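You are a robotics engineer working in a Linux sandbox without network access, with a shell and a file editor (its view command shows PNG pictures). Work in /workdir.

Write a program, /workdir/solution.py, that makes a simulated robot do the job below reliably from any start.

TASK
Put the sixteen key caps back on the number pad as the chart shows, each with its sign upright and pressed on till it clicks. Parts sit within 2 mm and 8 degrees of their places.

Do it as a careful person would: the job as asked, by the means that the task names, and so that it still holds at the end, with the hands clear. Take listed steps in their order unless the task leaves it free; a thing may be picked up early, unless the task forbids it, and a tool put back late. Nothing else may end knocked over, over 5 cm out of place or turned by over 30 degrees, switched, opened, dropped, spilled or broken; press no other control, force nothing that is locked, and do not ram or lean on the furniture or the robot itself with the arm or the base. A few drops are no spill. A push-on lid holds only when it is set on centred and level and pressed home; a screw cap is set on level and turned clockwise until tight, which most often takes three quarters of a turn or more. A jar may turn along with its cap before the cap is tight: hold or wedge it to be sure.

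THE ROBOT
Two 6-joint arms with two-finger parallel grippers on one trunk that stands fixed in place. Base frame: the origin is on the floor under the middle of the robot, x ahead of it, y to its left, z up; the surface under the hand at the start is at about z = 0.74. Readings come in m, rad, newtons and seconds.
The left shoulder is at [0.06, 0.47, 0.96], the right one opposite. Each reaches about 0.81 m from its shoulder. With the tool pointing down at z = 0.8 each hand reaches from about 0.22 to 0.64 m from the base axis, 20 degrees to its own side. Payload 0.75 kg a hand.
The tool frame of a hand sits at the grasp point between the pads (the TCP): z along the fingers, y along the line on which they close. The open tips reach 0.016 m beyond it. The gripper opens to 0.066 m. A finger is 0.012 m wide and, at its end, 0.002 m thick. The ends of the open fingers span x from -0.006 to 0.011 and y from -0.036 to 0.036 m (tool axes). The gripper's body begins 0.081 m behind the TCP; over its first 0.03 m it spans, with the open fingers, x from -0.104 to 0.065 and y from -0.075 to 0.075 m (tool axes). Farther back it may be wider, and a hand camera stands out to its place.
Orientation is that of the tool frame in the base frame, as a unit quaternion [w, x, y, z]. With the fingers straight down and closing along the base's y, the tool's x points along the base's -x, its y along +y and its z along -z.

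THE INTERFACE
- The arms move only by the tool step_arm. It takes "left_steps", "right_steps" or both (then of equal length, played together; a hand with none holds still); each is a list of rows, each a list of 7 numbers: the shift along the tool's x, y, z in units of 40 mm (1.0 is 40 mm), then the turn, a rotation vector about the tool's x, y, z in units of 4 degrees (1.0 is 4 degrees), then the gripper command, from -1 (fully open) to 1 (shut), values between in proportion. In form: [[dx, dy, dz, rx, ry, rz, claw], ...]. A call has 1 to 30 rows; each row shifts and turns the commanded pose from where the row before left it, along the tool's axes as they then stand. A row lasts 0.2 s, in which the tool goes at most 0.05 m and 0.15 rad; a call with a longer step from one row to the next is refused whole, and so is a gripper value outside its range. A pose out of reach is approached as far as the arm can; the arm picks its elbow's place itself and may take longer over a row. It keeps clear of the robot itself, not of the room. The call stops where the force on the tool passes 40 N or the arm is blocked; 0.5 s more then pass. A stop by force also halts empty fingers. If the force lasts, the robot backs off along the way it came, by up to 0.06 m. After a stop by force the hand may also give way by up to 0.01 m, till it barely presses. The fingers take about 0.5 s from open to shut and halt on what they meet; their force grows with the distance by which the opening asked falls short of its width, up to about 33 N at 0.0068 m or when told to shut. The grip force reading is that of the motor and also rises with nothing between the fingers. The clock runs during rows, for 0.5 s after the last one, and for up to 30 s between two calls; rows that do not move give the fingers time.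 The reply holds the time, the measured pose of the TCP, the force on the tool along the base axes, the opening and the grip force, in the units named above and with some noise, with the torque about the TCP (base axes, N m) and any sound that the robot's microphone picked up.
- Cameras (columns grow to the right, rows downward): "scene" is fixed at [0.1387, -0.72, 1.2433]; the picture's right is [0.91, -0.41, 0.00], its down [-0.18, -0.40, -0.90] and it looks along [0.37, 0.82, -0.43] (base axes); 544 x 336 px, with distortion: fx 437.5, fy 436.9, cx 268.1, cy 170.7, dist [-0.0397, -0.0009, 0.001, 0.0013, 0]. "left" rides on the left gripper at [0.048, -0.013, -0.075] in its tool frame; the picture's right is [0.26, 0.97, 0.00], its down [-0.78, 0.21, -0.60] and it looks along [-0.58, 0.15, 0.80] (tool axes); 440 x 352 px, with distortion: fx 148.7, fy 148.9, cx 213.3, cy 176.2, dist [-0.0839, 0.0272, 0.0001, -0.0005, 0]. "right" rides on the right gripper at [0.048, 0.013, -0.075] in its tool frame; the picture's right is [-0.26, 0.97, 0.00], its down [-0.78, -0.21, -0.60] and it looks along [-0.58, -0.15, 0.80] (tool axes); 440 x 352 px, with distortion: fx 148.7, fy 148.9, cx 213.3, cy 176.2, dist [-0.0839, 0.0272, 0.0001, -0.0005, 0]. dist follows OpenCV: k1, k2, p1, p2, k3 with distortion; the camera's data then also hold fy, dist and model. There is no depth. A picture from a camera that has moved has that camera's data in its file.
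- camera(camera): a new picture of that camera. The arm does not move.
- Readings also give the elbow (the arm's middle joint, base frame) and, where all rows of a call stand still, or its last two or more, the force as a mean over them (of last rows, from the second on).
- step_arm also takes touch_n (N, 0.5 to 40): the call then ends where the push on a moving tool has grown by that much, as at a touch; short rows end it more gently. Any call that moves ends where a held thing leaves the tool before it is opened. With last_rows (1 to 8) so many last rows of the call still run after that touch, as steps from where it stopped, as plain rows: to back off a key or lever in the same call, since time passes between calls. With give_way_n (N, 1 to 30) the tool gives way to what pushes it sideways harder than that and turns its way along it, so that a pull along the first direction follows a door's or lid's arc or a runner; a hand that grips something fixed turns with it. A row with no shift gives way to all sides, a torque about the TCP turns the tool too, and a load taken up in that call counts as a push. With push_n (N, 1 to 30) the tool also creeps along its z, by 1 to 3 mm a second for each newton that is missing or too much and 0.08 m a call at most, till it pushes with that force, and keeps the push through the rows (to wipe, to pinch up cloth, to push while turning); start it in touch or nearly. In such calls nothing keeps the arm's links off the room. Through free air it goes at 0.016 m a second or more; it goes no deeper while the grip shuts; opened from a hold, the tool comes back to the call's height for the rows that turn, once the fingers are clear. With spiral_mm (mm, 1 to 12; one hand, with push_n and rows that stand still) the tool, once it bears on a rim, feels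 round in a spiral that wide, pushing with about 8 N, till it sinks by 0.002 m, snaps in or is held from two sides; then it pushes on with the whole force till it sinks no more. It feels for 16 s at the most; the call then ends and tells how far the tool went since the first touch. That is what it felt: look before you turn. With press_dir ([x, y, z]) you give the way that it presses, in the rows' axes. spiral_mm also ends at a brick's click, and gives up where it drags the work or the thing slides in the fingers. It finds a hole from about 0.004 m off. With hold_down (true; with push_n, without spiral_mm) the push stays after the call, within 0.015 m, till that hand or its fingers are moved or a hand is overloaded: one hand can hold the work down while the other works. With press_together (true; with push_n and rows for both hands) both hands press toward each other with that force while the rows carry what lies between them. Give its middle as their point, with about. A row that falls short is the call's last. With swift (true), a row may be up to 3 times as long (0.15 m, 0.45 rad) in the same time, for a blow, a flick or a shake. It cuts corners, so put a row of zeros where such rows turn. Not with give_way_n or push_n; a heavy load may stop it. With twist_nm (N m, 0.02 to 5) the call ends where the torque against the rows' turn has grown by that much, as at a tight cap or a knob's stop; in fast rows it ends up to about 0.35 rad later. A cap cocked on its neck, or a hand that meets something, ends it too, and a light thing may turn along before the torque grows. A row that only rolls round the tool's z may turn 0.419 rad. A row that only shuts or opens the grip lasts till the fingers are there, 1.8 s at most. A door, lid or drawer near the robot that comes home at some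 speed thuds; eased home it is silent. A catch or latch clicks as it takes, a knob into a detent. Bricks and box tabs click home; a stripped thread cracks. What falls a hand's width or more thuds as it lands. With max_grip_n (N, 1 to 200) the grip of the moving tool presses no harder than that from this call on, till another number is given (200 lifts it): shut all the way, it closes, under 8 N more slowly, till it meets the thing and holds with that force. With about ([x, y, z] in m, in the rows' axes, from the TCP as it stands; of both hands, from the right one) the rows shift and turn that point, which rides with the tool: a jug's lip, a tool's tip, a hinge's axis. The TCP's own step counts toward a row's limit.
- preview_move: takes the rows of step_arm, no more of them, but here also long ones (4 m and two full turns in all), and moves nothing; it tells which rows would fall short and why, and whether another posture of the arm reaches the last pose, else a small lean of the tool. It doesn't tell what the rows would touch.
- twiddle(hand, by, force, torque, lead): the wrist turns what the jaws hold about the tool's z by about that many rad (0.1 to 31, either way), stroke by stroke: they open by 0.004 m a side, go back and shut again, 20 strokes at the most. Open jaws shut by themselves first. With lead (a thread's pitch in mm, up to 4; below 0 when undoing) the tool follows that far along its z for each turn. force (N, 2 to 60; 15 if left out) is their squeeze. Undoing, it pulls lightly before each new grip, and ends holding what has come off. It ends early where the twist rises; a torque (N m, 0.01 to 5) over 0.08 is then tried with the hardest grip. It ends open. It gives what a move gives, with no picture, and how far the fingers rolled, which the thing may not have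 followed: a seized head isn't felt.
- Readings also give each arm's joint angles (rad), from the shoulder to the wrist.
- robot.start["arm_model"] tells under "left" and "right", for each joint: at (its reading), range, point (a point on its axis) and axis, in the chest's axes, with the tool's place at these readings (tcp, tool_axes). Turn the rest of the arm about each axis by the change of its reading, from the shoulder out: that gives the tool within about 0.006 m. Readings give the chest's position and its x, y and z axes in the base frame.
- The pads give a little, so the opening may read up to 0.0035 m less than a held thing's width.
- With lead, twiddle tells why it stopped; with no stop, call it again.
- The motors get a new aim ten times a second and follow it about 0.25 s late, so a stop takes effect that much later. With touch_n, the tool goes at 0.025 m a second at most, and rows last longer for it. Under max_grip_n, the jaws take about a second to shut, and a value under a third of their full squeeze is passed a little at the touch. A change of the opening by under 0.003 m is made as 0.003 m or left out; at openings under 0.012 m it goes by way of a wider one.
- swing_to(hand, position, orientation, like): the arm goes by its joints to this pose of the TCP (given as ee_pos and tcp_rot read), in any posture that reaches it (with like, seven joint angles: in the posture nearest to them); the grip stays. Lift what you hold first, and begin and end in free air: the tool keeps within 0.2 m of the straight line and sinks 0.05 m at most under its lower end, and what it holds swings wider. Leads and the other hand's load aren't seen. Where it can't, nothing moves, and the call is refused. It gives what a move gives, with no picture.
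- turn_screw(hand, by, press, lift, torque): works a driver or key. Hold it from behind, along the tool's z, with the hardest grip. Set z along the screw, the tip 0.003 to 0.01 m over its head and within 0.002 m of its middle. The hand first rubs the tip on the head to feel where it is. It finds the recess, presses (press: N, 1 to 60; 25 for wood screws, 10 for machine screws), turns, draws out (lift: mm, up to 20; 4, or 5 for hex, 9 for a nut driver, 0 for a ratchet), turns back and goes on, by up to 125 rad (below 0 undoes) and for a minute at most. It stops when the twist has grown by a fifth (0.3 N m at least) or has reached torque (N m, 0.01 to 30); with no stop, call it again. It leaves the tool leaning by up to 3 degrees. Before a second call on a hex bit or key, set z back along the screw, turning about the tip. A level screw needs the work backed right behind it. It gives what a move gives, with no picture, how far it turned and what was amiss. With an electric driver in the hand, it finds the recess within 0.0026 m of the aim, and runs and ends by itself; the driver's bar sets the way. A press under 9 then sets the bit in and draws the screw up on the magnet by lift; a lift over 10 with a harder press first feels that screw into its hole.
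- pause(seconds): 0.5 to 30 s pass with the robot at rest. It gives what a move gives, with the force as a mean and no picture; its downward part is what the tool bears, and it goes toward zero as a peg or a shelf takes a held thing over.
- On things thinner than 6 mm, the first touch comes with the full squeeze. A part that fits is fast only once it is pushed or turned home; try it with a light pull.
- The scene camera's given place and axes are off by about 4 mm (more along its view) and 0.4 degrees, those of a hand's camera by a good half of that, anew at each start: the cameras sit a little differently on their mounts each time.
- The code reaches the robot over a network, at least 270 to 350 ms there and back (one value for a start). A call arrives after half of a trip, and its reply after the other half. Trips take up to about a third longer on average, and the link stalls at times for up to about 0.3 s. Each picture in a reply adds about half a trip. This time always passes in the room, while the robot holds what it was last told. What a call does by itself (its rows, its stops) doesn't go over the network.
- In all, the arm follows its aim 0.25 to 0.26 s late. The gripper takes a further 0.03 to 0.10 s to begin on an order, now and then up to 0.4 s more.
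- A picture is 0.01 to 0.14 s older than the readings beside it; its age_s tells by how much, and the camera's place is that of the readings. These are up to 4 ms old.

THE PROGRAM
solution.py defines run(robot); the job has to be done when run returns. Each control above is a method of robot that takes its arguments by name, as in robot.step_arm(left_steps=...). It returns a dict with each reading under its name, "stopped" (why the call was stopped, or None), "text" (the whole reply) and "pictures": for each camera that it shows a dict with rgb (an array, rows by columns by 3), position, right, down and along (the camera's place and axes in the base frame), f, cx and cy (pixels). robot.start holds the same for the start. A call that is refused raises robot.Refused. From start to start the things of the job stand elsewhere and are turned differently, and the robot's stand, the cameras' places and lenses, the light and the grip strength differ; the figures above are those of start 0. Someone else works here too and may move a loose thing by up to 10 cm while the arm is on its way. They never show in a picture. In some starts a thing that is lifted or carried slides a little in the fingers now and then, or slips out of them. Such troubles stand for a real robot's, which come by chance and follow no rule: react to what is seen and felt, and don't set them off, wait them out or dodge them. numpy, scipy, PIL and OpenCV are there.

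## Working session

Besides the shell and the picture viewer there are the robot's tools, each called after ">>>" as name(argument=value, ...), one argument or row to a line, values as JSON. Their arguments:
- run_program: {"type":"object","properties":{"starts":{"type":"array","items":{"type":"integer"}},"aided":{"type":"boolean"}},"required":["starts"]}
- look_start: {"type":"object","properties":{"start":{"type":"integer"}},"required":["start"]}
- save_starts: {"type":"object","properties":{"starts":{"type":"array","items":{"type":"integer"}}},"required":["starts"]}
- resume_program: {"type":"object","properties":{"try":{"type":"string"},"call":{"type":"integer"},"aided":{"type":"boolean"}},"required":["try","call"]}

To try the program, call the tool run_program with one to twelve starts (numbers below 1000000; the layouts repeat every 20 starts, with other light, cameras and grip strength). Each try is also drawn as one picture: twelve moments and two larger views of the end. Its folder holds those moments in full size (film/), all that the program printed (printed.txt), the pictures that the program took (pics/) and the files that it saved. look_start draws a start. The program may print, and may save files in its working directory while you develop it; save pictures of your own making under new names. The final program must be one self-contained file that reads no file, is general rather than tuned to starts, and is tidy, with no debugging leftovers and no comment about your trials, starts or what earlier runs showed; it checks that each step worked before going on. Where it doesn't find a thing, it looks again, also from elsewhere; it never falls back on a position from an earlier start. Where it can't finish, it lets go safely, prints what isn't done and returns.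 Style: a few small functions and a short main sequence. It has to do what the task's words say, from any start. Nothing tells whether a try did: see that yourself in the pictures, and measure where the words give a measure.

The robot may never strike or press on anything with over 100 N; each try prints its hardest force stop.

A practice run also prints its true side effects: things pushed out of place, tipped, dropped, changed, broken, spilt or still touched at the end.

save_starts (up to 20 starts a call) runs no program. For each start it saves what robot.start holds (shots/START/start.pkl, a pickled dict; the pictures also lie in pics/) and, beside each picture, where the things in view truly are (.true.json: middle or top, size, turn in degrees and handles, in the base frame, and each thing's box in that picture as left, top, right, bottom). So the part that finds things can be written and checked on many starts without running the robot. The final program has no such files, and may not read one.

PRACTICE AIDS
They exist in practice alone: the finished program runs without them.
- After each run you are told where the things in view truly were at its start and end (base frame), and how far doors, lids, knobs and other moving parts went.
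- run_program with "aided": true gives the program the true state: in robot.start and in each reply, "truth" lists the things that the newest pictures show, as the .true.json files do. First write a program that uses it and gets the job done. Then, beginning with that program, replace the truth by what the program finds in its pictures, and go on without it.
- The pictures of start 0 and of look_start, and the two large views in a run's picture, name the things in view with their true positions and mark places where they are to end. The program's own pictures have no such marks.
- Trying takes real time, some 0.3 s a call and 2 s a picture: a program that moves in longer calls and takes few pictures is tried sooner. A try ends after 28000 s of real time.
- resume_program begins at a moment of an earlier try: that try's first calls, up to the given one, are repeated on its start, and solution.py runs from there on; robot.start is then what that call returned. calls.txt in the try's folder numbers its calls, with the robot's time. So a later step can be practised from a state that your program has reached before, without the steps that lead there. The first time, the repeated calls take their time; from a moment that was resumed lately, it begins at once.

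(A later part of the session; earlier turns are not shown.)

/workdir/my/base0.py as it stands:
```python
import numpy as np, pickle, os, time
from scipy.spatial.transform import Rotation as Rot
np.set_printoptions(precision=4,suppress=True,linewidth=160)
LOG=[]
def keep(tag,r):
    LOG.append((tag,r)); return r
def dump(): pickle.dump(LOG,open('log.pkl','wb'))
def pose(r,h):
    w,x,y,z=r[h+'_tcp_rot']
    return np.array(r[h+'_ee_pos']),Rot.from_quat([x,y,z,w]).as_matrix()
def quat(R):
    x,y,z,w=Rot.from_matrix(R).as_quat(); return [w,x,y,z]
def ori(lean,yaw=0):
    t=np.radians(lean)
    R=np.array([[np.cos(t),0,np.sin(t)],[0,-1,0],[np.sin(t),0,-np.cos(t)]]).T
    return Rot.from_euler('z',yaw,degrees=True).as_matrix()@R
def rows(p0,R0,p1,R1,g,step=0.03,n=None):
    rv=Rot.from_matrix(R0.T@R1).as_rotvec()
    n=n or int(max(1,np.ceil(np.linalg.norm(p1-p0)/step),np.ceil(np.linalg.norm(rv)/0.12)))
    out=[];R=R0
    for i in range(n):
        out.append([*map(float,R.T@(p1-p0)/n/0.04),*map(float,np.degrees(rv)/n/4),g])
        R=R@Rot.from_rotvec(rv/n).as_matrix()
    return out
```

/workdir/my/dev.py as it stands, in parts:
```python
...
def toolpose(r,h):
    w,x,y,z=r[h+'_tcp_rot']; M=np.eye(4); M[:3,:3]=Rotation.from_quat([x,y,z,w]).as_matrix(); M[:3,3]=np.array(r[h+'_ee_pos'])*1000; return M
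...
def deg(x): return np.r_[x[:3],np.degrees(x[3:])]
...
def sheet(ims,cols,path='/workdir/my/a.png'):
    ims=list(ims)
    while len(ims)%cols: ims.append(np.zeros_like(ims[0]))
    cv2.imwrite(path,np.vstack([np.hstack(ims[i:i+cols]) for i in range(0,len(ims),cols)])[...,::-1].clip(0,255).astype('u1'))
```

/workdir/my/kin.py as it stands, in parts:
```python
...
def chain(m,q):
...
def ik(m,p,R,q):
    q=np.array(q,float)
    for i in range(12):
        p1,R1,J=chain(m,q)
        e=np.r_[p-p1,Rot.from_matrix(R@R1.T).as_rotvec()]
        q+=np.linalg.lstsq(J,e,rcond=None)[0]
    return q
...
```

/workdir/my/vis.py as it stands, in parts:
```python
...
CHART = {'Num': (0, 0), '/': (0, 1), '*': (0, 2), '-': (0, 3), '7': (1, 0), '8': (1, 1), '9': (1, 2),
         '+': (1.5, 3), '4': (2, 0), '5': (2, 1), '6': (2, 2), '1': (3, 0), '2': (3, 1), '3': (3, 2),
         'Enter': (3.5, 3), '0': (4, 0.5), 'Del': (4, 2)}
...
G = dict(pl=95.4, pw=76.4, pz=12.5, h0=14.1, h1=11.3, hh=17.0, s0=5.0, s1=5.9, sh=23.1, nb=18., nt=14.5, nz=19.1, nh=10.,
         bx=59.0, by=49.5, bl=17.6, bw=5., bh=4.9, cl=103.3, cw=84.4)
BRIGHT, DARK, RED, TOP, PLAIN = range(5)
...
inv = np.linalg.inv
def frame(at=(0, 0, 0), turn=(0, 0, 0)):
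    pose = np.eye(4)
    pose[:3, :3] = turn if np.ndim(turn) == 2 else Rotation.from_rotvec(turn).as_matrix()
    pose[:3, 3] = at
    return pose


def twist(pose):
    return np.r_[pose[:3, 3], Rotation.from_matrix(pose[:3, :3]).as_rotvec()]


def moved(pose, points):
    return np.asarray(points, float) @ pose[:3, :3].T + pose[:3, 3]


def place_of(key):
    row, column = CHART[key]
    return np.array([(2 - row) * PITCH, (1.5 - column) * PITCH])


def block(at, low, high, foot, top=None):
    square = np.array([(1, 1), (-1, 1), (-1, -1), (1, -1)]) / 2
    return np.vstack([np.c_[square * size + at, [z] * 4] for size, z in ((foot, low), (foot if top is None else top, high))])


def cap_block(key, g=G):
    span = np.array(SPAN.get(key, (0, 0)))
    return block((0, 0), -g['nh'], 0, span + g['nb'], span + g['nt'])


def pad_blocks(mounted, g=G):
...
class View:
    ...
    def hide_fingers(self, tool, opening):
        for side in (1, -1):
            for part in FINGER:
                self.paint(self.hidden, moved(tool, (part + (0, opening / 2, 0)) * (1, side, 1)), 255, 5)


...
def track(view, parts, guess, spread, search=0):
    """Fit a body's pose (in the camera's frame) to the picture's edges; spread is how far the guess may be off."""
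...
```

View /workdir/my/a.png

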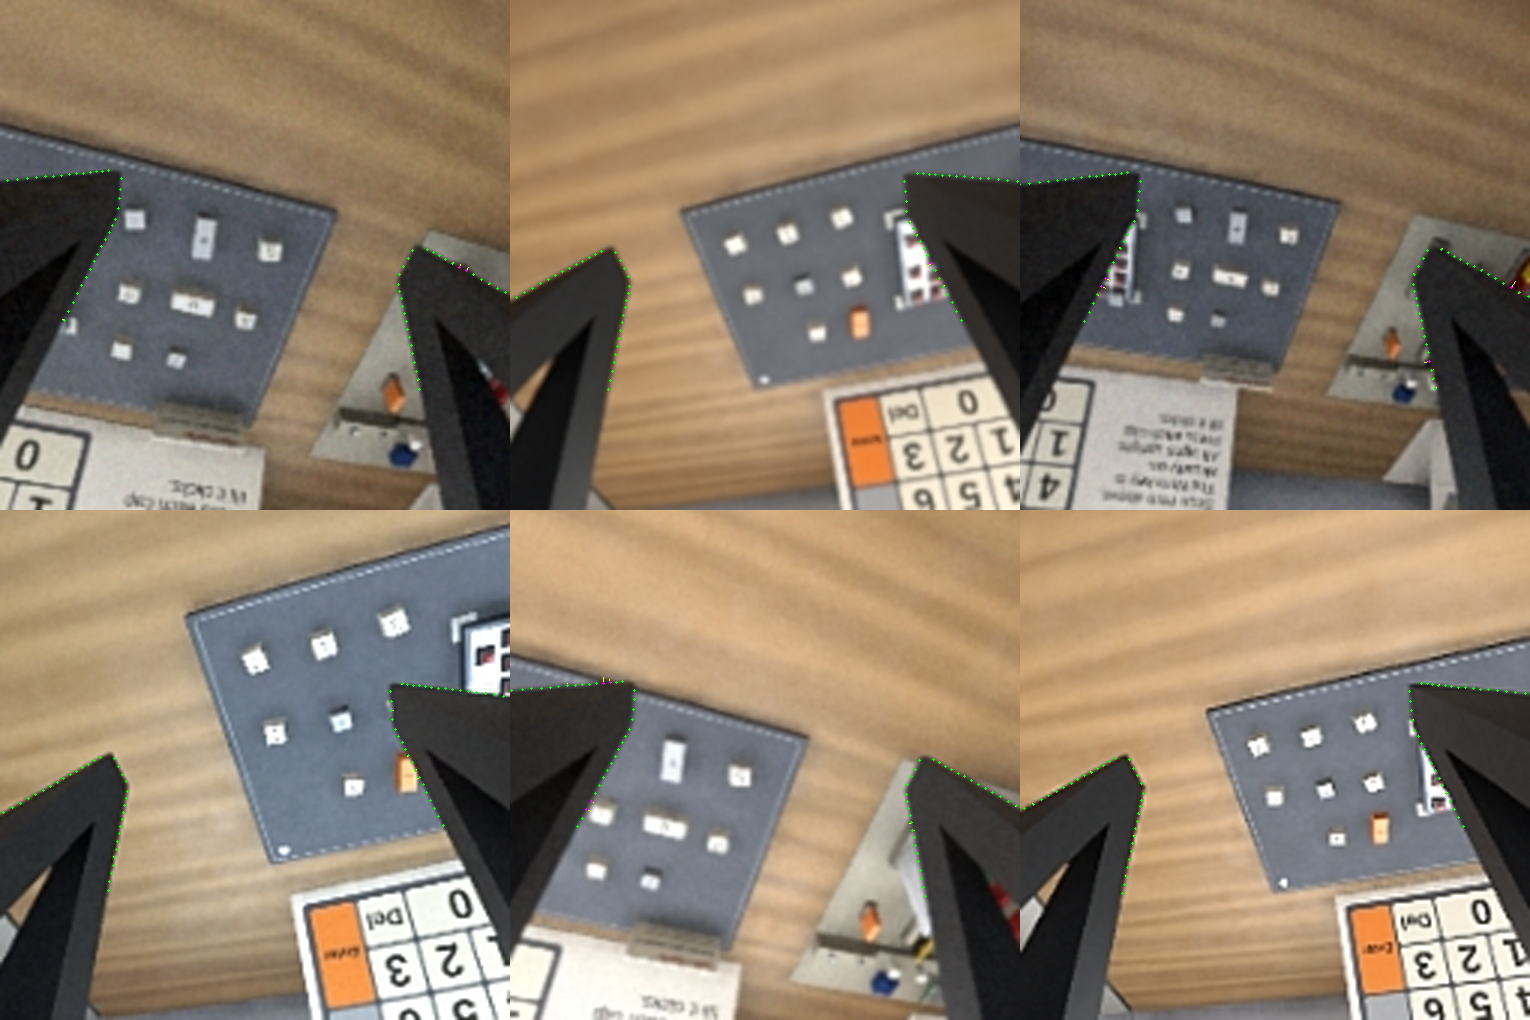

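```bash
cd /workdir; cat >> my/vis.py <<'E'


def finger_blocks(opening):
    parts = []
    for side in (1, -1):
        root = block((1.95, side * (opening / 2 + 7.8)), -12, 0, (25.3, 10.55))
        tip = block((3.85, side * (opening / 2 + 0.93)), 0, 16, (9.85, 1.86))
        parts.append((np.vstack([root[:4], tip[4:]]), DARK))
    return parts
E
cat my/base0.py > solution.py; cat >> solution.py <<'E'
def run(robot):
    r=keep('start',robot.start)
    p,R=pose(r,'left')
    r=robot.step_arm(left_steps=rows(p,R,np.array([0.33,0.27,1.0]),R,-1))
    for h,s in (('right',1),('left',-1)):
        cp,cR=np.array([0.45,-0.15 if s>0 else 0.1,0.92]),ori(30)
        r=robot.swing_to(hand=h,position=list(cp),orientation=quat(ori(30)),like=[0.8,0.3,0,1.2,0,1.2,-2.3])
        print(r[h+'_joint angles'])
        def mv(t,R=None,pic=False,g=-1):
            nonlocal cp,cR
            t=np.array(t,float); R=cR if R is None else R
            r=robot.step_arm(**{h+'_steps':rows(cp,cR,t,R,g)+[[0]*6+[g]]}); cp,cR=t,R
            keep(('mv',cp,cR),r)
            if pic: keep(('pic',cp,cR),robot.camera(camera=h))
        if s>0: P=(([.47,-.1,.90],30,0),([.52,-.05,.85],30,0),([.56,-.05,.815],30,0),([.48,-.03,.815],30,0),([.48,-.05,.83],12,0),([.44,-.05,.805],30,0),([.44,.0,.805],30,0),
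            ([.45,-.14,.80],30,10),([.45,-.245,.80],30,10),([.52,-.245,.80],30,-4),([.585,-.19,.80],30,-10),([.52,-.14,.80],30,10),([.5,-.12,.85],30,0))
        else: P=(([.45,.05,.90],30,0),([.47,.0,.84],30,0),([.44,-.03,.81],30,0),([.452,.04,.80],30,13),([.452,.145,.80],30,10),([.52,.14,.80],30,5),([.582,.093,.80],30,-4),([.58,.043,.80],36,0),([.52,.04,.80],30,-3))
        for t,l,y in P: mv(t,ori(l,y),True)
        mv(cp+[0,0,.1]); mv([.38,-.3*s,.98])
    dump()
E
```

```text
(no output)
```

>>> run_program(
  starts=[2,3,5,6,9],
)

```text
start 2: the program ran to its end; ended at 65 s after 51 calls; force stops 0; side effects: none; picture: runs/005_start2/film.png
truly, at the start (base frame, m): key cap middle [0.582, 0.093, 0.753], turned -94.0 degrees; key cap middle [0.52, -0.192, 0.753], turned -85.0 degrees; key cap middle [0.452, 0.038, 0.753], turned -77.0 degrees; key cap middle [0.455, 0.092, 0.753], turned -85.0 degrees; key cap middle [0.454, -0.247, 0.753], turned -81.0 degrees; key cap middle [0.522, 0.143, 0.753], turned -85.0 degrees; key cap middle [0.521, 0.042, 0.753], turned -93.0 degrees; key cap middle [0.587, -0.191, 0.753], turned -100.0 degrees; key cap middle [0.452, 0.145, 0.753], turned -79.0 degrees; key cap middle [0.517, -0.247, 0.753], turned -94.0 degrees; key cap middle [0.457, -0.194, 0.753], turned -86.0 degrees; key cap middle [0.523, -0.142, 0.753], turned -79.0 degrees; key cap middle [0.453, -0.141, 0.753], turned -80.0 degrees; key cap middle [0.518, 0.096, 0.753], turned -90.0 degrees; key cap middle [0.584, 0.043, 0.753], turned -91.0 degrees; key cap middle [0.586, -0.142, 0.753], turned -96.0 degrees
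truly, at the end (base frame, m): key cap middle [0.582, 0.093, 0.753], turned -94.0 degrees; key cap middle [0.52, -0.192, 0.753], turned -85.0 degrees; key cap middle [0.452, 0.041, 0.753], turned -64.0 degrees; key cap middle [0.455, 0.092, 0.753], turned -85.0 degrees; key cap middle [0.454, -0.247, 0.753], turned -81.0 degrees; key cap middle [0.522, 0.143, 0.753], turned -85.0 degrees; key cap middle [0.521, 0.042, 0.753], turned -93.0 degrees; key cap middle [0.587, -0.191, 0.753], turned -100.0 degrees; key cap middle [0.452, 0.145, 0.753], turned -79.0 degrees; key cap middle [0.517, -0.247, 0.753], turned -94.0 degrees; key cap middle [0.457, -0.194, 0.753], turned -86.0 degrees; key cap middle [0.523, -0.142, 0.753], turned -79.0 degrees; key cap middle [0.453, -0.141, 0.753], turned -80.0 degrees; key cap middle [0.516, 0.096, 0.753], turned -90.0 degrees; key cap middle [0.584, 0.043, 0.753], turned -91.0 degrees; key cap middle [0.586, -0.142, 0.753], turned -96.0 degrees
[0.84, 0.361, 0.0, 1.658, -0.522, 0.834, -1.998]
[0.901, 0.483, 0.0, 1.475, -0.506, 0.939, -1.976]

start 3: the program ran to its end; ended at 66 s after 51 calls; force stops 0; side effects: none; picture: runs/005_start3/film.png
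truly, at the start (base frame, m): key cap middle [0.582, 0.093, 0.753], turned -94.0 degrees; key cap middle [0.52, -0.192, 0.753], turned -85.0 degrees; key cap middle [0.452, 0.038, 0.753], turned -77.0 degrees; key cap middle [0.455, 0.092, 0.753], turned -85.0 degrees; key cap middle [0.454, -0.246, 0.753], turned -81.0 degrees; key cap middle [0.522, 0.143, 0.753], turned -85.0 degrees; key cap middle [0.521, 0.042, 0.753], turned -93.0 degrees; key cap middle [0.587, -0.191, 0.753], turned -100.0 degrees; key cap middle [0.452, 0.145, 0.753], turned -79.0 degrees; key cap middle [0.517, -0.247, 0.753], turned -94.0 degrees; key cap middle [0.457, -0.194, 0.753], turned -86.0 degrees; key cap middle [0.523, -0.142, 0.753], turned -79.0 degrees; key cap middle [0.453, -0.141, 0.753], turned -80.0 degrees; key cap middle [0.517, 0.096, 0.753], turned -90.0 degrees; key cap middle [0.584, 0.043, 0.753], turned -91.0 degrees; key cap middle [0.586, -0.142, 0.753], turned -96.0 degrees
truly, at the end (base frame, m): key cap middle [0.582, 0.093, 0.753], turned -94.0 degrees; key cap middle [0.52, -0.192, 0.753], turned -85.0 degrees; key cap middle [0.452, 0.038, 0.753], turned -77.0 degrees; key cap middle [0.455, 0.092, 0.753], turned -85.0 degrees; key cap middle [0.454, -0.246, 0.753], turned -81.0 degrees; key cap middle [0.522, 0.143, 0.753], turned -85.0 degrees; key cap middle [0.521, 0.042, 0.753], turned -93.0 degrees; key cap middle [0.587, -0.191, 0.753], turned -100.0 degrees; key cap middle [0.452, 0.145, 0.753], turned -79.0 degrees; key cap middle [0.517, -0.247, 0.753], turned -94.0 degrees; key cap middle [0.457, -0.194, 0.753], turned -86.0 degrees; key cap middle [0.523, -0.142, 0.753], turned -79.0 degrees; key cap middle [0.453, -0.141, 0.753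], turned -80.0 degrees; key cap middle [0.517, 0.096, 0.753], turned -90.0 degrees; key cap middle [0.584, 0.043, 0.753], turned -91.0 degrees; key cap middle [0.586, -0.142, 0.753], turned -96.0 degrees
[0.84, 0.365, 0.0, 1.655, -0.517, 0.843, -2.007]
[0.904, 0.482, 0.0, 1.478, -0.513, 0.935, -1.97]

start 5: the program ran to its end; ended at 61 s after 51 calls; force stops 0; side effects: none; picture: runs/005_start5/film.png
truly, at the start (base frame, m): key cap middle [0.582, 0.093, 0.753], turned -94.0 degrees; key cap middle [0.52, -0.192, 0.753], turned -85.0 degrees; key cap middle [0.452, 0.038, 0.753], turned -77.0 degrees; key cap middle [0.455, 0.092, 0.753], turned -85.0 degrees; key cap middle [0.454, -0.246, 0.753], turned -81.0 degrees; key cap middle [0.522, 0.143, 0.753], turned -85.0 degrees; key cap middle [0.521, 0.042, 0.753], turned -93.0 degrees; key cap middle [0.587, -0.191, 0.753], turned -100.0 degrees; key cap middle [0.452, 0.145, 0.753], turned -79.0 degrees; key cap middle [0.517, -0.247, 0.753], turned -94.0 degrees; key cap middle [0.457, -0.194, 0.753], turned -86.0 degrees; key cap middle [0.523, -0.142, 0.753], turned -79.0 degrees; key cap middle [0.453, -0.141, 0.753], turned -80.0 degrees; key cap middle [0.517, 0.096, 0.753], turned -90.0 degrees; key cap middle [0.584, 0.043, 0.753], turned -91.0 degrees; key cap middle [0.586, -0.142, 0.753], turned -96.0 degrees
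truly, at the end (base frame, m): key cap middle [0.582, 0.093, 0.753], turned -94.0 degrees; key cap middle [0.52, -0.192, 0.753], turned -85.0 degrees; key cap middle [0.452, 0.038, 0.753], turned -77.0 degrees; key cap middle [0.455, 0.092, 0.753], turned -85.0 degrees; key cap middle [0.454, -0.246, 0.753], turned -81.0 degrees; key cap middle [0.522, 0.143, 0.753], turned -85.0 degrees; key cap middle [0.52, 0.042, 0.753], turned -93.0 degrees; key cap middle [0.586, -0.191, 0.753], turned -100.0 degrees; key cap middle [0.452, 0.145, 0.753], turned -79.0 degrees; key cap middle [0.517, -0.246, 0.753], turned -94.0 degrees; key cap middle [0.456, -0.194, 0.753], turned -86.0 degrees; key cap middle [0.522, -0.142, 0.753], turned -79.0 degrees; key cap middle [0.453, -0.141, 0.753], turned -80.0 degrees; key cap middle [0.517, 0.096, 0.753], turned -90.0 degrees; key cap middle [0.583, 0.043, 0.753], turned -91.0 degrees; key cap middle [0.586, -0.141, 0.753], turned -96.0 degrees
[0.831, 0.361, 0.0, 1.656, -0.517, 0.836, -2.005]
[0.901, 0.48, 0.0, 1.48, -0.51, 0.935, -1.972]

start 6: the program ran to its end; ended at 65 s after 51 calls; force stops 0; side effects: none; picture: runs/005_start6/film.png
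truly, at the start (base frame, m): key cap middle [0.582, 0.093, 0.753], turned -94.0 degrees; key cap middle [0.52, -0.192, 0.753], turned -85.0 degrees; key cap middle [0.452, 0.038, 0.753], turned -77.0 degrees; key cap middle [0.455, 0.092, 0.753], turned -85.0 degrees; key cap middle [0.454, -0.247, 0.753], turned -81.0 degrees; key cap middle [0.522, 0.143, 0.753], turned -85.0 degrees; key cap middle [0.521, 0.042, 0.753], turned -93.0 degrees; key cap middle [0.587, -0.191, 0.753], turned -100.0 degrees; key cap middle [0.452, 0.145, 0.753], turned -79.0 degrees; key cap middle [0.517, -0.247, 0.753], turned -94.0 degrees; key cap middle [0.457, -0.194, 0.753], turned -86.0 degrees; key cap middle [0.523, -0.142, 0.753], turned -79.0 degrees; key cap middle [0.453, -0.141, 0.753], turned -80.0 degrees; key cap middle [0.518, 0.096, 0.753], turned -90.0 degrees; key cap middle [0.584, 0.043, 0.753], turned -91.0 degrees; key cap middle [0.586, -0.142, 0.753], turned -96.0 degrees
truly, at the end (base frame, m): key cap middle [0.582, 0.093, 0.753], turned -94.0 degrees; key cap middle [0.52, -0.192, 0.753], turned -85.0 degrees; key cap middle [0.452, 0.038, 0.753], turned -77.0 degrees; key cap middle [0.455, 0.092, 0.753], turned -85.0 degrees; key cap middle [0.454, -0.247, 0.753], turned -81.0 degrees; key cap middle [0.522, 0.143, 0.753], turned -85.0 degrees; key cap middle [0.521, 0.042, 0.753], turned -93.0 degrees; key cap middle [0.587, -0.191, 0.753], turned -100.0 degrees; key cap middle [0.452, 0.145, 0.753], turned -79.0 degrees; key cap middle [0.517, -0.247, 0.753], turned -94.0 degrees; key cap middle [0.457, -0.194, 0.753], turned -86.0 degrees; key cap middle [0.523, -0.142, 0.753], turned -79.0 degrees; key cap middle [0.453, -0.141, 0.753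], turned -80.0 degrees; key cap middle [0.517, 0.096, 0.753], turned -90.0 degrees; key cap middle [0.584, 0.043, 0.753], turned -91.0 degrees; key cap middle [0.586, -0.142, 0.753], turned -96.0 degrees
[0.829, 0.363, 0.0, 1.66, -0.518, 0.838, -2.004]
[0.902, 0.478, 0.0, 1.485, -0.511, 0.927, -1.969]

start 9: the program ran to its end; ended at 65 s after 51 calls; force stops 0; side effects: none; picture: runs/005_start9/film.png
truly, at the start (base frame, m): key cap middle [0.582, 0.093, 0.753], turned -94.0 degrees; key cap middle [0.52, -0.192, 0.753], turned -85.0 degrees; key cap middle [0.452, 0.038, 0.753], turned -77.0 degrees; key cap middle [0.455, 0.092, 0.753], turned -85.0 degrees; key cap middle [0.454, -0.247, 0.753], turned -81.0 degrees; key cap middle [0.522, 0.143, 0.753], turned -85.0 degrees; key cap middle [0.521, 0.042, 0.753], turned -93.0 degrees; key cap middle [0.587, -0.191, 0.753], turned -100.0 degrees; key cap middle [0.452, 0.145, 0.753], turned -79.0 degrees; key cap middle [0.517, -0.247, 0.753], turned -94.0 degrees; key cap middle [0.457, -0.194, 0.753], turned -86.0 degrees; key cap middle [0.523, -0.142, 0.753], turned -79.0 degrees; key cap middle [0.453, -0.141, 0.753], turned -80.0 degrees; key cap middle [0.518, 0.096, 0.753], turned -90.0 degrees; key cap middle [0.584, 0.043, 0.753], turned -91.0 degrees; key cap middle [0.586, -0.142, 0.753], turned -96.0 degrees
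truly, at the end (base frame, m): key cap middle [0.582, 0.093, 0.753], turned -94.0 degrees; key cap middle [0.52, -0.192, 0.753], turned -85.0 degrees; key cap middle [0.452, 0.038, 0.753], turned -77.0 degrees; key cap middle [0.455, 0.092, 0.753], turned -85.0 degrees; key cap middle [0.454, -0.247, 0.753], turned -81.0 degrees; key cap middle [0.522, 0.143, 0.753], turned -85.0 degrees; key cap middle [0.521, 0.042, 0.753], turned -93.0 degrees; key cap middle [0.587, -0.191, 0.753], turned -100.0 degrees; key cap middle [0.452, 0.145, 0.753], turned -79.0 degrees; key cap middle [0.517, -0.247, 0.753], turned -94.0 degrees; key cap middle [0.457, -0.194, 0.753], turned -86.0 degrees; key cap middle [0.523, -0.142, 0.753], turned -79.0 degrees; key cap middle [0.48, -0.156, 0.753], turned -77.0 degrees; key cap middle [0.518, 0.096, 0.753], turned -90.0 degrees; key cap middle [0.584, 0.043, 0.753], turned -91.0 degrees; key cap middle [0.586, -0.142, 0.753], turned -96.0 degrees
[0.84, 0.363, 0.0, 1.651, -0.517, 0.841, -2.012]
[0.902, 0.482, 0.0, 1.478, -0.51, 0.937, -1.979]
```

```bash
ls /workdir/runs
```

```text
002_start1
003_start0
004_start1
005_start2
005_start3
005_start5
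005_start6
005_start9
```

```bash
cd /workdir; cat >> my/vis.py <<'E'


def on_level(view, camera, pixels, height):
    """Where the rays through these pixels meet a level plane; camera is its pose in that plane's frame."""
    rays = view.rays(pixels) @ camera[:3, :3].T
    return camera[:3, 3] + rays * ((height - camera[2, 3]) / np.minimum(rays[:, 2], -1e-3))[:, None]


def find_pad(view, table):
    """Rough pose of the bare pad in the camera's frame, from the pattern of its red stems."""
    r, g, b = cv2.split(view.rgb)
    red = (r - np.maximum(g, b) > 0.25 * r + 8) & (g - b < 0.3 * (r - g))
    _, _, stats, spots = cv2.connectedComponentsWithStats(red.astype(np.uint8))
    spots = spots[(stats[:, 4] >= 5) & (stats[:, 4] < 250)]
    if len(spots) < 10:
        return None
    seen = on_level(view, view.read, spots, table + G['sh'])[:, :2] @ (1, 1j)
    anchor = seen[(abs(seen[:, None] - seen) < 40).sum(1).argmax()]
    stems = np.array([place_of(key) for key in CHART if key != 'Num'])
    pattern = stems @ (1, 1j)
    poses = np.outer(np.exp(1j * np.radians(np.arange(0, 360, 4))), np.arange(0.8, 1.25, 0.05)).ravel()
    tried = (anchor + poses[:, None, None] * (pattern - pattern[:, None])).reshape(-1, len(pattern))
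    gaps = abs(tried[:, :, None] - seen)
    best = gaps[np.exp(-(gaps.min(2) / 4) ** 2).sum(1).argmax()]
    hit = best.min(1) < 5
    if hit.sum() < 13:
        return None
    points = np.c_[stems, [G['sh'] - 1] * len(stems)]
    _, turn, at = cv2.solvePnP(points[hit], spots[best.argmin(1)[hit]], view.lens, view.dist, flags=cv2.SOLVEPNP_SQPNP)
    return frame(at.ravel(), turn.ravel())
E
cat > my/calib4.py <<'E'
from dev import *
from vis import *
import json, kin
res={}
for st in (2,3,5,6,9):
    L=pickle.load(open(f'runs/005_start{st}/log.pkl','rb')); s=L[0][1]
    th=json.load(open(f'shots/{st}/pics/000_scene.true.json'))['things']
    caps=[]
    for x in th:
        key={(18,18):'1',(18,37):'+',(37,18):'0'}[(round(x['size'][0]*1000),round(x['size'][1]*1000))]
        W=frame((x['centre'][0]*1000-520,x['centre'][1]*1000+50,10),(0,0,np.radians(x['yaw']+90)))
        caps.append((moved(W,cap_block(key)),TOP))
    PAD=frame((520,-50,748))
    for h in('right','left'):
        m=s['arm_model'][h]
        v0=View(s['pictures'][h]); mount=inv(v0.read)@toolpose(s,h)
        VV=[]
        for t,r in L[1:]:
            if t[0]=='pic':
                if h in r['pictures']: VV.append((View(r['pictures'][h]),last))
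            else: last=r
        D=[]
        for v,r in VV:
            M,q=track(v,finger_blocks(r[h+'_opening']*1000),mount,(3,3,3,.003,.003,.003),8); D.append(np.r_[twist(inv(mount)@M),q])
        D=np.array(D); d=np.median(D,0); tool=mount@frame(d[:3],d[3:6]); print(st,h,'fingers',deg(d[:6]),D.std(0)[:3],D[:,6].min())
        corr=None; rec=[]
        for v,r in VV:
            v.hide_fingers(tool,66)
            if corr is None:
                M=find_pad(v,748)
                if M is None: print('nopad'); continue
            else: M=inv(v.read)@corr
            M,q=track(v,pad_blocks({'Num'})+(caps if corr is not None else []),M,(10,10,5,.05,.05,.05),10)
            M,q=track(v,pad_blocks({'Num'})+caps,M,(10,10,5,.05,.05,.05))
            corr=v.read@M
            true=PAD@inv(M)@tool; read=v.read@mount
            qq=kin.ik(m,read[:3,3]/1000,read[:3,:3],r[h+'_joint angles'])
            rec.append((qq,read,true,q,len(track.last[0])))
        res[st,h]=(m,rec)
pickle.dump(res,open('my/calib4.pkl','wb'))
E
python3 my/calib4.py; cat > my/calib5.py <<'E'
from dev import *
from vis import *
import kin
res=pickle.load(open('my/calib4.pkl','rb'))
for (st,h),(m,rec) in res.items():
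    E=[];J=[]
    for q,read,true,ql,n in rec:
        e=np.r_[true[:3,3]-read[:3,3],Rotation.from_matrix(true[:3,:3]@read[:3,:3].T).as_rotvec()*150]
        j=kin.chain(m,q)[2][:,[0,1,3,4,5,6]]*np.array([1000]*3+[150]*3)[:,None]; E.append(e);J.append(j)
    E=np.array(E);J=np.array(J)
    x=np.linalg.lstsq(J.reshape(-1,6),E.ravel(),rcond=None)[0]; R=E-J@x
    print(st,h,'dq deg',np.degrees(x),'err mean',E.mean(0),'sd',E.std(0),'\n     resid rms',np.sqrt((R**2).mean(0)),'q',np.round(min(r[3] for r in rec),2))
    if st==2: print(np.c_[[r[1][:3,3] for r in rec],E,R])
E
python3 my/calib5.py
```

```text
2 right fingers [-2.4041 -1.1482  0.8359 -0.0058 -0.0212  0.0012] [0.3716 0.027  1.1858] 0.5
2 left fingers [-0.1555 -0.7649  0.1818 -0.0492  0.0094  0.0841] [0.0644 0.0379 0.0746] 0.696969696969697
3 right fingers [ 0.8572 -1.5657 -0.0681  0.0102  0.0007 -0.0203] [1.0829 0.7039 0.4142] 0.42424242424242425
3 left fingers [ 0.8417 -0.6732 -1.3459 -0.0178 -0.0033  0.0303] [1.3421 0.8135 2.0576] 0.3787878787878788
5 right fingers [-1.0728 -1.3986  0.7443  0.0114 -0.0049 -0.0113] [0.4436 0.0913 1.1909] 0.36363636363636365
5 left fingers [-1.803   0.5033 -0.6835  0.0062 -0.0006  0.0027] [1.4457 1.1595 2.0099] 0.42424242424242425
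6 right fingers [-1.9546  2.9211 -1.325  -0.0201  0.0098  0.0234] [0.0609 0.0346 0.1757] 0.5303030303030303
6 left fingers [ 1.1463  0.233   0.5339  0.0134  0.0056 -0.0288] [0.148  0.0257 0.2783] 0.5454545454545454
9 right fingers [ 1.1728 -1.2318  0.5254 -0.0041 -0.0009  0.0061] [1.5206 1.6419 1.8921] 0.2727272727272727
9 left fingers [ 0.6521 -1.0127  3.      0.0467 -0.0018 -0.0457] [0.2172 0.0222 0.8531] 0.5454545454545454
2 right dq deg [ 0.3685 -0.1246  0.4385 -1.3744  0.5141  0.3525] err mean [-1.9046 -1.8079 -0.1574 -3.1969 -1.4942  1.4416] sd [0.4797 0.4714 0.3883 0.221  0.7478 0.373 ] 
     resid rms [0.5454 0.2812 0.6197 0.2876 0.5218 0.2183] q 0.72
[[ 467.5831 -105.0024  890.0763   -2.6247   -2.3959   -0.8288   -2.9341   -2.3011    1.2362   -1.2244   -0.2545   -0.7935    0.4302   -0.8447    0.2319]
 [ 513.2704  -50.7319  837.8041   -2.5662   -1.705    -0.4998   -3.3659   -2.5892    1.0014   -1.0328    0.1564   -0.5485    0.0492   -1.1136    0.2854]
 [ 556.2763  -53.6501  803.1196   -2.2968   -1.7077   -0.3051   -3.2014   -1.9985    0.8196   -0.601    -0.0669   -0.2284    0.3207   -0.7603    0.2641]
 [ 475.5101  -36.0351  791.0807   -1.3802   -1.8973   -0.5092   -3.336    -2.248     1.1867   -0.0119   -0.0513   -0.8443   -0.096    -0.5238    0.087 ]
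 [ 477.776   -53.4735  819.0542   -1.4621   -2.7939    0.1238   -3.6099   -1.2129    0.9804    0.131     0.0359    0.7125    0.1712   -0.0109    0.2085]
 [ 438.5416  -56.0029  784.848    -1.3299   -1.9122    0.1394   -3.0208   -2.1175    1.6068   -0.0627   -0.0699   -0.3151    0.0401   -0.3271    0.0925]
 [ 439.4231   -6.0439  793.0515   -1.1228   -1.8994   -0.275    -3.2155   -2.2822    1.3152   -0.0106    0.0119   -0.8024   -0.1514   -0.2276    0.2662]
 [ 447.71   -142.5541  782.7548   -1.592    -1.9406   -0.2084   -2.904    -1.0931    1.9206    0.5778   -0.4047    0.1054    0.1431   -0.1012   -0.191 ]
 [ 447.2698 -245.1607  787.3818   -2.3217   -1.7278    0.3514   -3.2868   -0.7675    2.0294    0.3919   -0.6374    0.9996   -0.3478   -0.432    -0.4081]
 [ 516.897  -245.9443  791.9743   -2.2823   -0.9822    0.6054   -3.561    -0.7891    1.8493    0.2362   -0.0053    1.0048   -0.3417   -0.5889   -0.2201]
 [ 581.9711 -194.5037  789.6188   -2.0265   -0.9047   -0.1123   -2.9537   -0.5048    1.5551    0.1622    0.2268   -0.0105    0.5631   -0.0721    0.1502]
 [ 517.6426 -143.4933  779.0401   -2.0161   -1.8464   -0.5779   -3.1379   -0.3961    1.7741    0.5888   -0.5509    0.1087    0.1716    0.1603   -0.0909]
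 [ 495.3878 -125.8555  826.5895   -1.7381   -1.7902    0.0506   -3.0327   -1.124     1.466     0.0513    0.0004    0.1158    0.3425   -0.0121    0.039 ]]
2 left dq deg [-1.3785  0.1866 -0.458   3.1778  1.5519  0.5553] err mean [ 2.404  10.8028 -4.1387 -2.7087  6.8143 10.1791] sd [0.5483 0.5566 0.8956 1.0764 1.2565 1.1672] 
     resid rms [0.332  0.8539 0.4186 0.393  0.5779 0.1333] q 0.6
[[449.2613  56.5152 889.4782   2.2705  10.6453  -4.9465  -3.0995   7.3137   9.3307   0.489    1.2248  -0.6172  -0.6103  -0.1379  -0.2402]
 [469.9329   7.5338 828.2909   2.5712  10.514   -4.6108  -2.6269   7.3209   9.2908   0.0227   0.4954  -0.0017  -0.1963  -0.3239   0.0286]
 [438.5062 -23.8695 797.6729   3.4061  10.9453  -4.3199  -1.8341   7.4844   9.1946   0.2343   0.8912   0.3107  -0.0014  -0.1977  -0.204 ]
 [446.6774  44.5778 777.7266   2.6257  11.0694  -3.9118  -1.695    5.9771  10.6561   0.7091   0.3609   0.1435   0.1524  -0.5384  -0.1269]
 [447.3667 149.0157 782.2329   2.1803  11.9405  -2.2995  -1.0699   4.2922  12.5036   0.0738   0.2118   0.5607   0.6204  -0.3154  -0.002 ]
 [513.6327 143.8539 789.6426   1.6144  11.2577  -3.0803  -2.5313   5.2136  11.7742  -0.2622  -0.614    0.3376   0.2893  -0.2703   0.1113]
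 [574.3632  94.7277 786.7774   1.5437   9.853   -4.7564  -4.467    7.9296   9.5793  -0.2346  -1.1518  -0.7943  -0.4949   1.0134  -0.0746]
 [574.7963  46.5312 785.2533   2.6778  10.4722  -5.3047  -4.3419   7.7673   9.0628   0.1161  -1.3958  -0.1204  -0.4379   0.521   -0.099 ]
 [518.0353  48.9099 774.9691   2.7465  10.5276  -4.018   -2.7131   8.0303  10.2201   0.2284  -0.4424   0.0747   0.2253   1.0404   0.126 ]]
3 right dq deg [ 0.3198 -2.0682  4.7325  0.416  -4.5291  4.771 ] err mean [-12.3741   3.7504  -3.184    8.9591   1.4968  -7.1752] sd [13.3677  5.1214  3.7218  4.2162  4.3064  4.4155] 
     resid rms [9.768  6.2053 3.8663 5.2171 5.9019 4.7558] q 0.23
3 left dq deg [-0.6927  1.2204 -1.5173  0.0004  1.5424 -2.0714] err mean [ 6.3285  6.4137 -4.8305  5.5062  1.5306 -0.9021] sd [0.8061 0.459  1.0222 2.0774 0.5848 0.4347] 
     resid rms [0.4767 1.5365 1.0581 2.1376 0.6378 0.4636] q 0.57
5 right dq deg [-0.8887 -1.8847  3.2967  1.3649 -0.8724  1.1341] err mean [ -5.5834 -11.1448  -0.1607   0.8932   4.3676  -6.7122] sd [8.6729 2.863  5.7756 3.6153 3.8744 2.9802] 
     resid rms [6.1461 3.0795 5.7305 4.3158 3.7517 2.9191] q 0.15
5 left dq deg [-0.8108 -0.6158 -0.209   2.7996  1.6284 -1.5775] err mean [-0.536   6.4648  3.2048 -0.4562  5.627   3.4886] sd [0.4093 0.2972 0.5544 0.4539 1.0305 0.8369] 
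     resid rms [0.5888 0.5437 0.6652 0.3447 0.6154 0.1676] q 0.71
6 right dq deg [ 0.2745  1.3405 -2.6173  0.3586  1.8804 -5.3258] err mean [ 2.7193  2.58   -0.6669 -5.2266 -1.6153 11.7695] sd [9.8642 1.4881 2.1017 1.4546 0.8942 1.1961] 
     resid rms [7.2622 2.4216 2.1479 2.695  2.7028 2.0445] q 0.22
6 left dq deg [ 0.6367  0.4438 -0.4403 -1.8283  0.3653  5.6644] err mean [-0.2347 -2.7902  0.0029 -3.6741 -3.4364  9.7357] sd [0.4891 0.5622 0.5723 0.4607 1.0971 0.454 ] 
     resid rms [0.5583 0.3074 0.3487 0.4048 0.54   0.3289] q 0.66
9 right dq deg [ 0.2755  0.5982  0.0721 -1.044  -0.7739  3.3068] err mean [-0.2651  2.0158 -4.9157  2.8655 -1.673  -4.6561] sd [0.642  0.442  0.3087 0.7411 1.0646 0.4685] 
     resid rms [0.7726 0.5481 0.5093 0.4312 0.6465 0.3044] q 0.59
9 left dq deg [ 0.2736 -0.6253  1.0329  0.6192 -1.408  -0.456 ] err mean [-4.1724 -4.1929  0.5486 -2.6792  0.4791 -2.9089] sd [0.5187 0.4788 0.5723 0.3415 0.4114 0.3017] 
     resid rms [0.3881 1.0632 0.5664 0.4356 0.4246 0.2219] q 0.74
```

```bash
cd /workdir; cat > my/t3.py <<'E'
from dev import *
from vis import *
ims=[]
for st in (2,3,5,6,9):
    L=pickle.load(open(f'runs/005_start{st}/log.pkl','rb')); s=L[0][1]
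    P=[r['pictures'] for t,r in L[1:] if t[0]=='pic']
    for i in (0,7,13):
        p=list(P[i].values())[0]; v=View(p); im=v.rgb[:240].copy()
        if i!=7:
            M=find_pad(v,748)
            M2,q=track(v,pad_blocks({'Num'}),M,(10,10,5,.05,.05,.05),10)
            print(st,i,deg(twist(v.read@M)),deg(twist(v.read@M2)),q)
        ims.append(im)
sheet(ims,3)
res=pickle.load(open('my/calib4.pkl','rb'))
print([round(r[3],2) for r in res[3,'right'][1]],[round(r[3],2) for r in res[6,'right'][1]])
E
python3 my/t3.py
```

```text
2 0 [519.05 -43.54 743.69   3.09   1.16  -0.62] [519.03 -44.58 748.16   1.12   0.9   -0.46] 0.9122541603630863
2 13 [516.35 -61.91 750.2   -0.75  -1.83  -4.01] [516.51 -61.34 753.96   0.24  -3.    -3.8 ] 0.9168110918544194
3 0 [528.36 -57.94 745.06  -3.33  -0.39   1.89] [528.39 -58.15 749.73  -3.65  -0.93   2.12] 0.96
3 13 [514.8  -61.56 757.    -3.33  -0.49  -0.05] [514.63 -60.98 759.85  -2.66  -0.65   0.24] 0.9809220985691574
5 0 [525.12 -38.84 747.29  -0.06  -3.36   2.12] [524.35 -39.56 751.9   -1.15  -2.75   1.97] 0.908256880733945
5 13 [522.17 -58.29 744.26  -1.07  -2.07  -1.27] [521.95 -57.54 747.75  -0.21  -2.62  -1.09] 0.9785478547854786
6 0 [523.75 -53.51 747.02   2.61  -0.22  -4.23] [522.69 -54.24 751.13   2.02   1.26  -4.27] 0.9233038348082596
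6 13 [510.8  -48.45 741.43   0.51   2.04  -3.96] [511.21 -48.47 743.95   1.18   1.17  -3.7 ] 0.8850174216027874
9 0 [517.38 -51.75 748.85  -1.67   1.74   1.69] [517.44 -51.93 753.19  -1.48   1.42   1.84] 0.9088145896656535
9 13 [528.07 -40.58 741.07   0.24   0.19   1.14] [528.53 -40.59 743.27   0.88  -0.45   1.33] 0.983633387888707
[0.93, 0.93, 0.94, 0.93, 0.9, 0.9, 0.92, 0.23, 0.24, 0.31, 0.37, 0.88, 0.89] [0.95, 0.96, 0.95, 0.92, 0.93, 0.86, 0.9, 0.41, 0.22, 0.35, 0.28, 0.91, 0.89]
```

View /workdir/my/a.png

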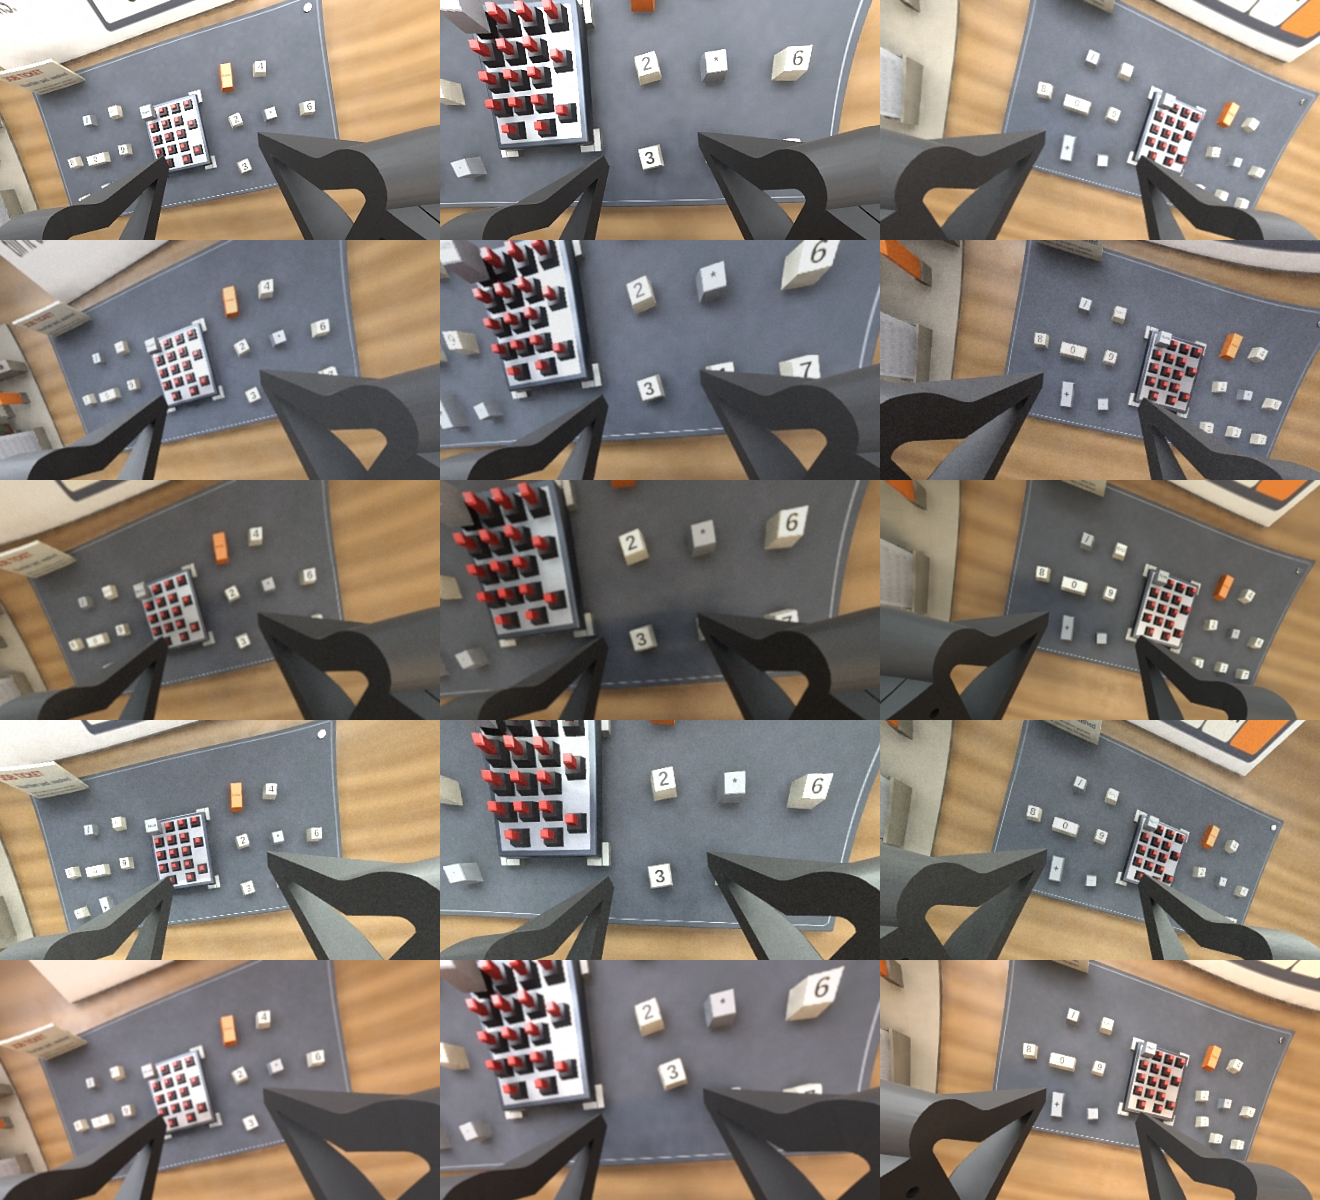

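```bash
cd /workdir; python3 - <<'E'
s=open('my/calib4.py').read()
a=s.index("        D=[]\n"); b=s.index("        res[st,h]")
s=s[:a]+'''        v0.layers[DARK]=-v0.rgb[...,0]-v0.rgb[...,1]
        tool,q=track(v0,finger_blocks(s[h+'_opening']*1000),mount,(3,3,3,.003,.003,.003),8); print(st,h,deg(twist(inv(mount)@tool)),q)
        dq=None; rec=[]
        for v,r in VV:
            v.hide_fingers(tool,66)
            read=v.read@mount
            qq=kin.ik(m,read[:3,3]/1000,read[:3,:3],r[h+'_joint angles'])
            if dq is None:
                M=find_pad(v,748)
                M,q=track(v,pad_blocks({'Num'}),M,(10,10,5,.05,.05,.05),10)
            else:
                p,R,_=kin.chain(m,qq+dq); M=tool@inv(frame(p*1000,R))@PAD
            M,q=track(v,pad_blocks({'Num'})+caps,M,(10,10,5,.05,.05,.05),6)
            M,q=track(v,pad_blocks({'Num'})+caps,M,(10,10,5,.05,.05,.05))
            true=PAD@inv(M)@tool
            dq=kin.ik(m,true[:3,3]/1000,true[:3,:3],qq)-qq if dq is None else dq
            rec.append((qq,read,true,q,len(track.last[0])))
        print([round(r[3],2) for r in rec])
'''+s[b:]
open('my/calib4.py','w').write(s)
E
python3 my/calib4.py
cat > my/calib5.py <<'E'
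from dev import *
from vis import *
import kin
np.set_printoptions(precision=2,suppress=True,linewidth=170)
res=pickle.load(open('my/calib4.pkl','rb'))
I=[0,1,3,4,5,6]; W=np.array([1000]*3+[150]*3)[:,None]
def feats(m,q):
    J=kin.chain(m,q)[2][:,I]; j=J*W
    p,R,_=kin.chain(m,q)
    # gravity levers: load at the hand, 100 mm behind the TCP
    Jl=J[:3]+np.cross(J[3:].T,-0.1*R[:,2]).T
    tau=-Jl[2]
    return j,tau
for mode in (0,1,2):
  A=[];b=[];n=len(res);idx=[]
  for k,((st,h),(m,rec)) in enumerate(res.items()):
    for q,read,true,ql,nn in rec:
        e=np.r_[true[:3,3]-read[:3,3],Rotation.from_matrix(true[:3,:3]@read[:3,:3].T).as_rotvec()*150]
        j,tau=feats(m,q)
        row=np.zeros((6,12*n+4+4)); row[:,12*k:12*k+6]=j
        if mode>=1: row[:,12*n:12*n+4]=(j*tau)[:,1:5]; row[:3,12*n+4:12*n+7]=np.eye(3)*1000
        if mode>=2: row[:3,12*k+6:12*k+9]=true[:3,:3]*1000; row[3:,12*k+9:12*k+12]=true[:3,:3]*150
        A.append(row);b.append(e);idx.append(k)
  A=np.array(A);b=np.array(b);idx=np.array(idx)
  pri=np.r_[np.tile(np.r_[[.05]*6,[.001]*3,[.005]*3],n),[.3]*4,[.002]*4]
  AA=A.reshape(-1,A.shape[2]); x=np.linalg.solve(AA.T@AA/.1+np.diag(1/pri**2),AA.T@b.ravel()/.1)
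  R=b-A@x
  print('mode',mode,'rms',np.sqrt((R**2).mean(0)),'glob',x[-8:-4],x[-4:]*1000)
  if mode==2:
    for k,key in enumerate(res): print(key,np.degrees(x[12*k:12*k+6]),x[12*k+6:12*k+9]*1000,np.degrees(x[12*k+9:12*k+12]),np.sqrt((R[idx==k]**2).mean(0)))
E
python3 my/calib5.py
```

```text
2 right [-1.7412 -1.1171  2.076  -0.0446 -0.0409  0.0707] 1.0
[0.95, 0.96, 0.98, 0.94, 0.9, 0.87, 0.9, 0.9, 0.87, 0.88, 0.68, 0.89, 0.96]
2 left [-0.1814 -0.7493  0.2697 -0.0743  0.0083  0.1395] 0.9393939393939394
[0.91, 0.92, 0.9, 0.83, 0.78, 0.85, 0.81, 0.61, 0.81]
3 right [ 0.8371 -1.4908 -0.1107  0.0441  0.031  -0.0624] 0.9393939393939394
[0.93, 0.94, 0.94, 0.93, 0.9, 0.9, 0.93, 0.84, 0.85, 0.87, 0.6, 0.88, 0.88]
3 left [ 0.8613 -0.6622 -4.145  -0.0687 -0.0177  0.1045] 0.9696969696969697
[0.95, 0.93, 0.92, 0.92, 0.78, 0.8, 0.87, 0.79, 0.88]
5 right [-1.0483 -1.5056  0.9871  0.0536 -0.005  -0.1221] 0.9393939393939394
[0.93, 0.93, 0.93, 0.89, 0.87, 0.9, 0.91, 0.89, 0.84, 0.84, 0.54, 0.86, 0.86]
5 left [-1.8332  0.604   4.0979  0.02   -0.0017 -0.0359] 0.9393939393939394
[0.93, 0.93, 0.91, 0.92, 0.88, 0.81, 0.79, 0.67, 0.91]
6 right [-1.927   2.9054 -1.2776 -0.0156 -0.0022  0.0056] 0.9393939393939394
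[0.95, 0.96, 0.96, 0.91, 0.93, 0.86, 0.9, 0.92, 0.89, 0.87, 0.79, 0.9, 0.9]
6 left [ 1.1405  0.2217  0.6093  0.0228  0.0084 -0.0277] 0.9545454545454546
[0.95, 0.96, 0.92, 0.87, 0.84, 0.86, 0.81, 0.67, 0.84]
9 right [ 4.1942  1.6995 -4.0346 -0.0114  0.0034  0.0649] 0.9848484848484849
[0.89, 0.94, 0.94, 0.9, 0.88, 0.85, 0.86, 0.82, 0.78, 0.88, 0.7, 0.85, 0.84]
9 left [ 0.672  -0.9794  2.999   0.0536  0.0243 -0.0838] 0.9393939393939394
[0.94, 0.96, 0.91, 0.89, 0.88, 0.9, 0.91, 0.74, 0.87]
mode 0 rms [0.75 0.73 0.49 0.48 0.65 0.28] glob [0. 0. 0. 0.] [0. 0. 0. 0.]
mode 1 rms [0.55 0.68 0.47 0.43 0.57 0.22] glob [ 0.01  0.01 -0.06  0.02] [-0.08 -1.69 -2.98  0.  ]
mode 2 rms [0.39 0.4  0.42 0.35 0.49 0.2 ] glob [ 0.01  0.01 -0.09 -0.  ] [-0.04 -1.45 -3.15  0.  ]
(2, 'right') [ 0.27 -0.28  0.04 -0.95  0.54  0.03] [ 0.53 -0.63 -1.25] [-0.16  0.1   0.02] [0.41 0.25 0.49 0.32 0.46 0.07]
(2, 'left') [-1.18 -0.53 -0.07  3.07  2.13  0.84] [2.2  0.28 0.68] [-0.53 -0.09  0.03] [0.26 0.51 0.29 0.41 0.33 0.17]
(3, 'right') [-0.45 -0.7   0.48  2.84 -1.84  1.58] [-3.5   1.24 -3.01] [ 0.14 -0.   -0.06] [0.42 0.76 0.27 0.39 0.49 0.28]
(3, 'left') [-0.34 -0.18 -0.58 -0.1   2.36 -1.85] [2.44 1.2  1.86] [-0.05 -0.05  0.04] [0.26 0.4  0.15 0.28 0.44 0.19]
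(5, 'right') [-1.04 -0.48 -0.27  3.17  1.24 -0.76] [-0.28  1.12 -0.32] [ 0.29 -0.2  -0.16] [0.49 0.39 0.58 0.41 0.64 0.26]
(5, 'left') [-0.82 -0.66 -0.4   2.24  1.78 -1.06] [ 0.17 -0.34  1.03] [-0.41 -0.52  0.03] [0.36 0.22 0.59 0.28 0.49 0.13]
(6, 'right') [ 0.52 -0.36  0.07 -1.05 -0.22 -3.65] [-1.39 -1.52 -1.37] [-0.04 -0.13 -0.01] [0.42 0.29 0.34 0.29 0.4  0.15]
(6, 'left') [ 0.48 -0.34  0.02 -1.5   0.41  5.37] [ 0.35  0.83 -0.35] [-0.01  0.09 -0.05] [0.32 0.24 0.33 0.38 0.5  0.28]
(9, 'right') [ 0.24 -0.57  0.29 -0.7  -0.37  2.89] [ 0.89  0.79 -0.66] [-0.05 -0.02  0.07] [0.45 0.23 0.38 0.36 0.64 0.13]
(9, 'left') [ 0.09 -0.68  0.15  0.61 -0.84 -0.72] [-2.86 -1.19 -1.98] [-0.32 -0.27 -0.  ] [0.31 0.29 0.51 0.35 0.33 0.18]
```

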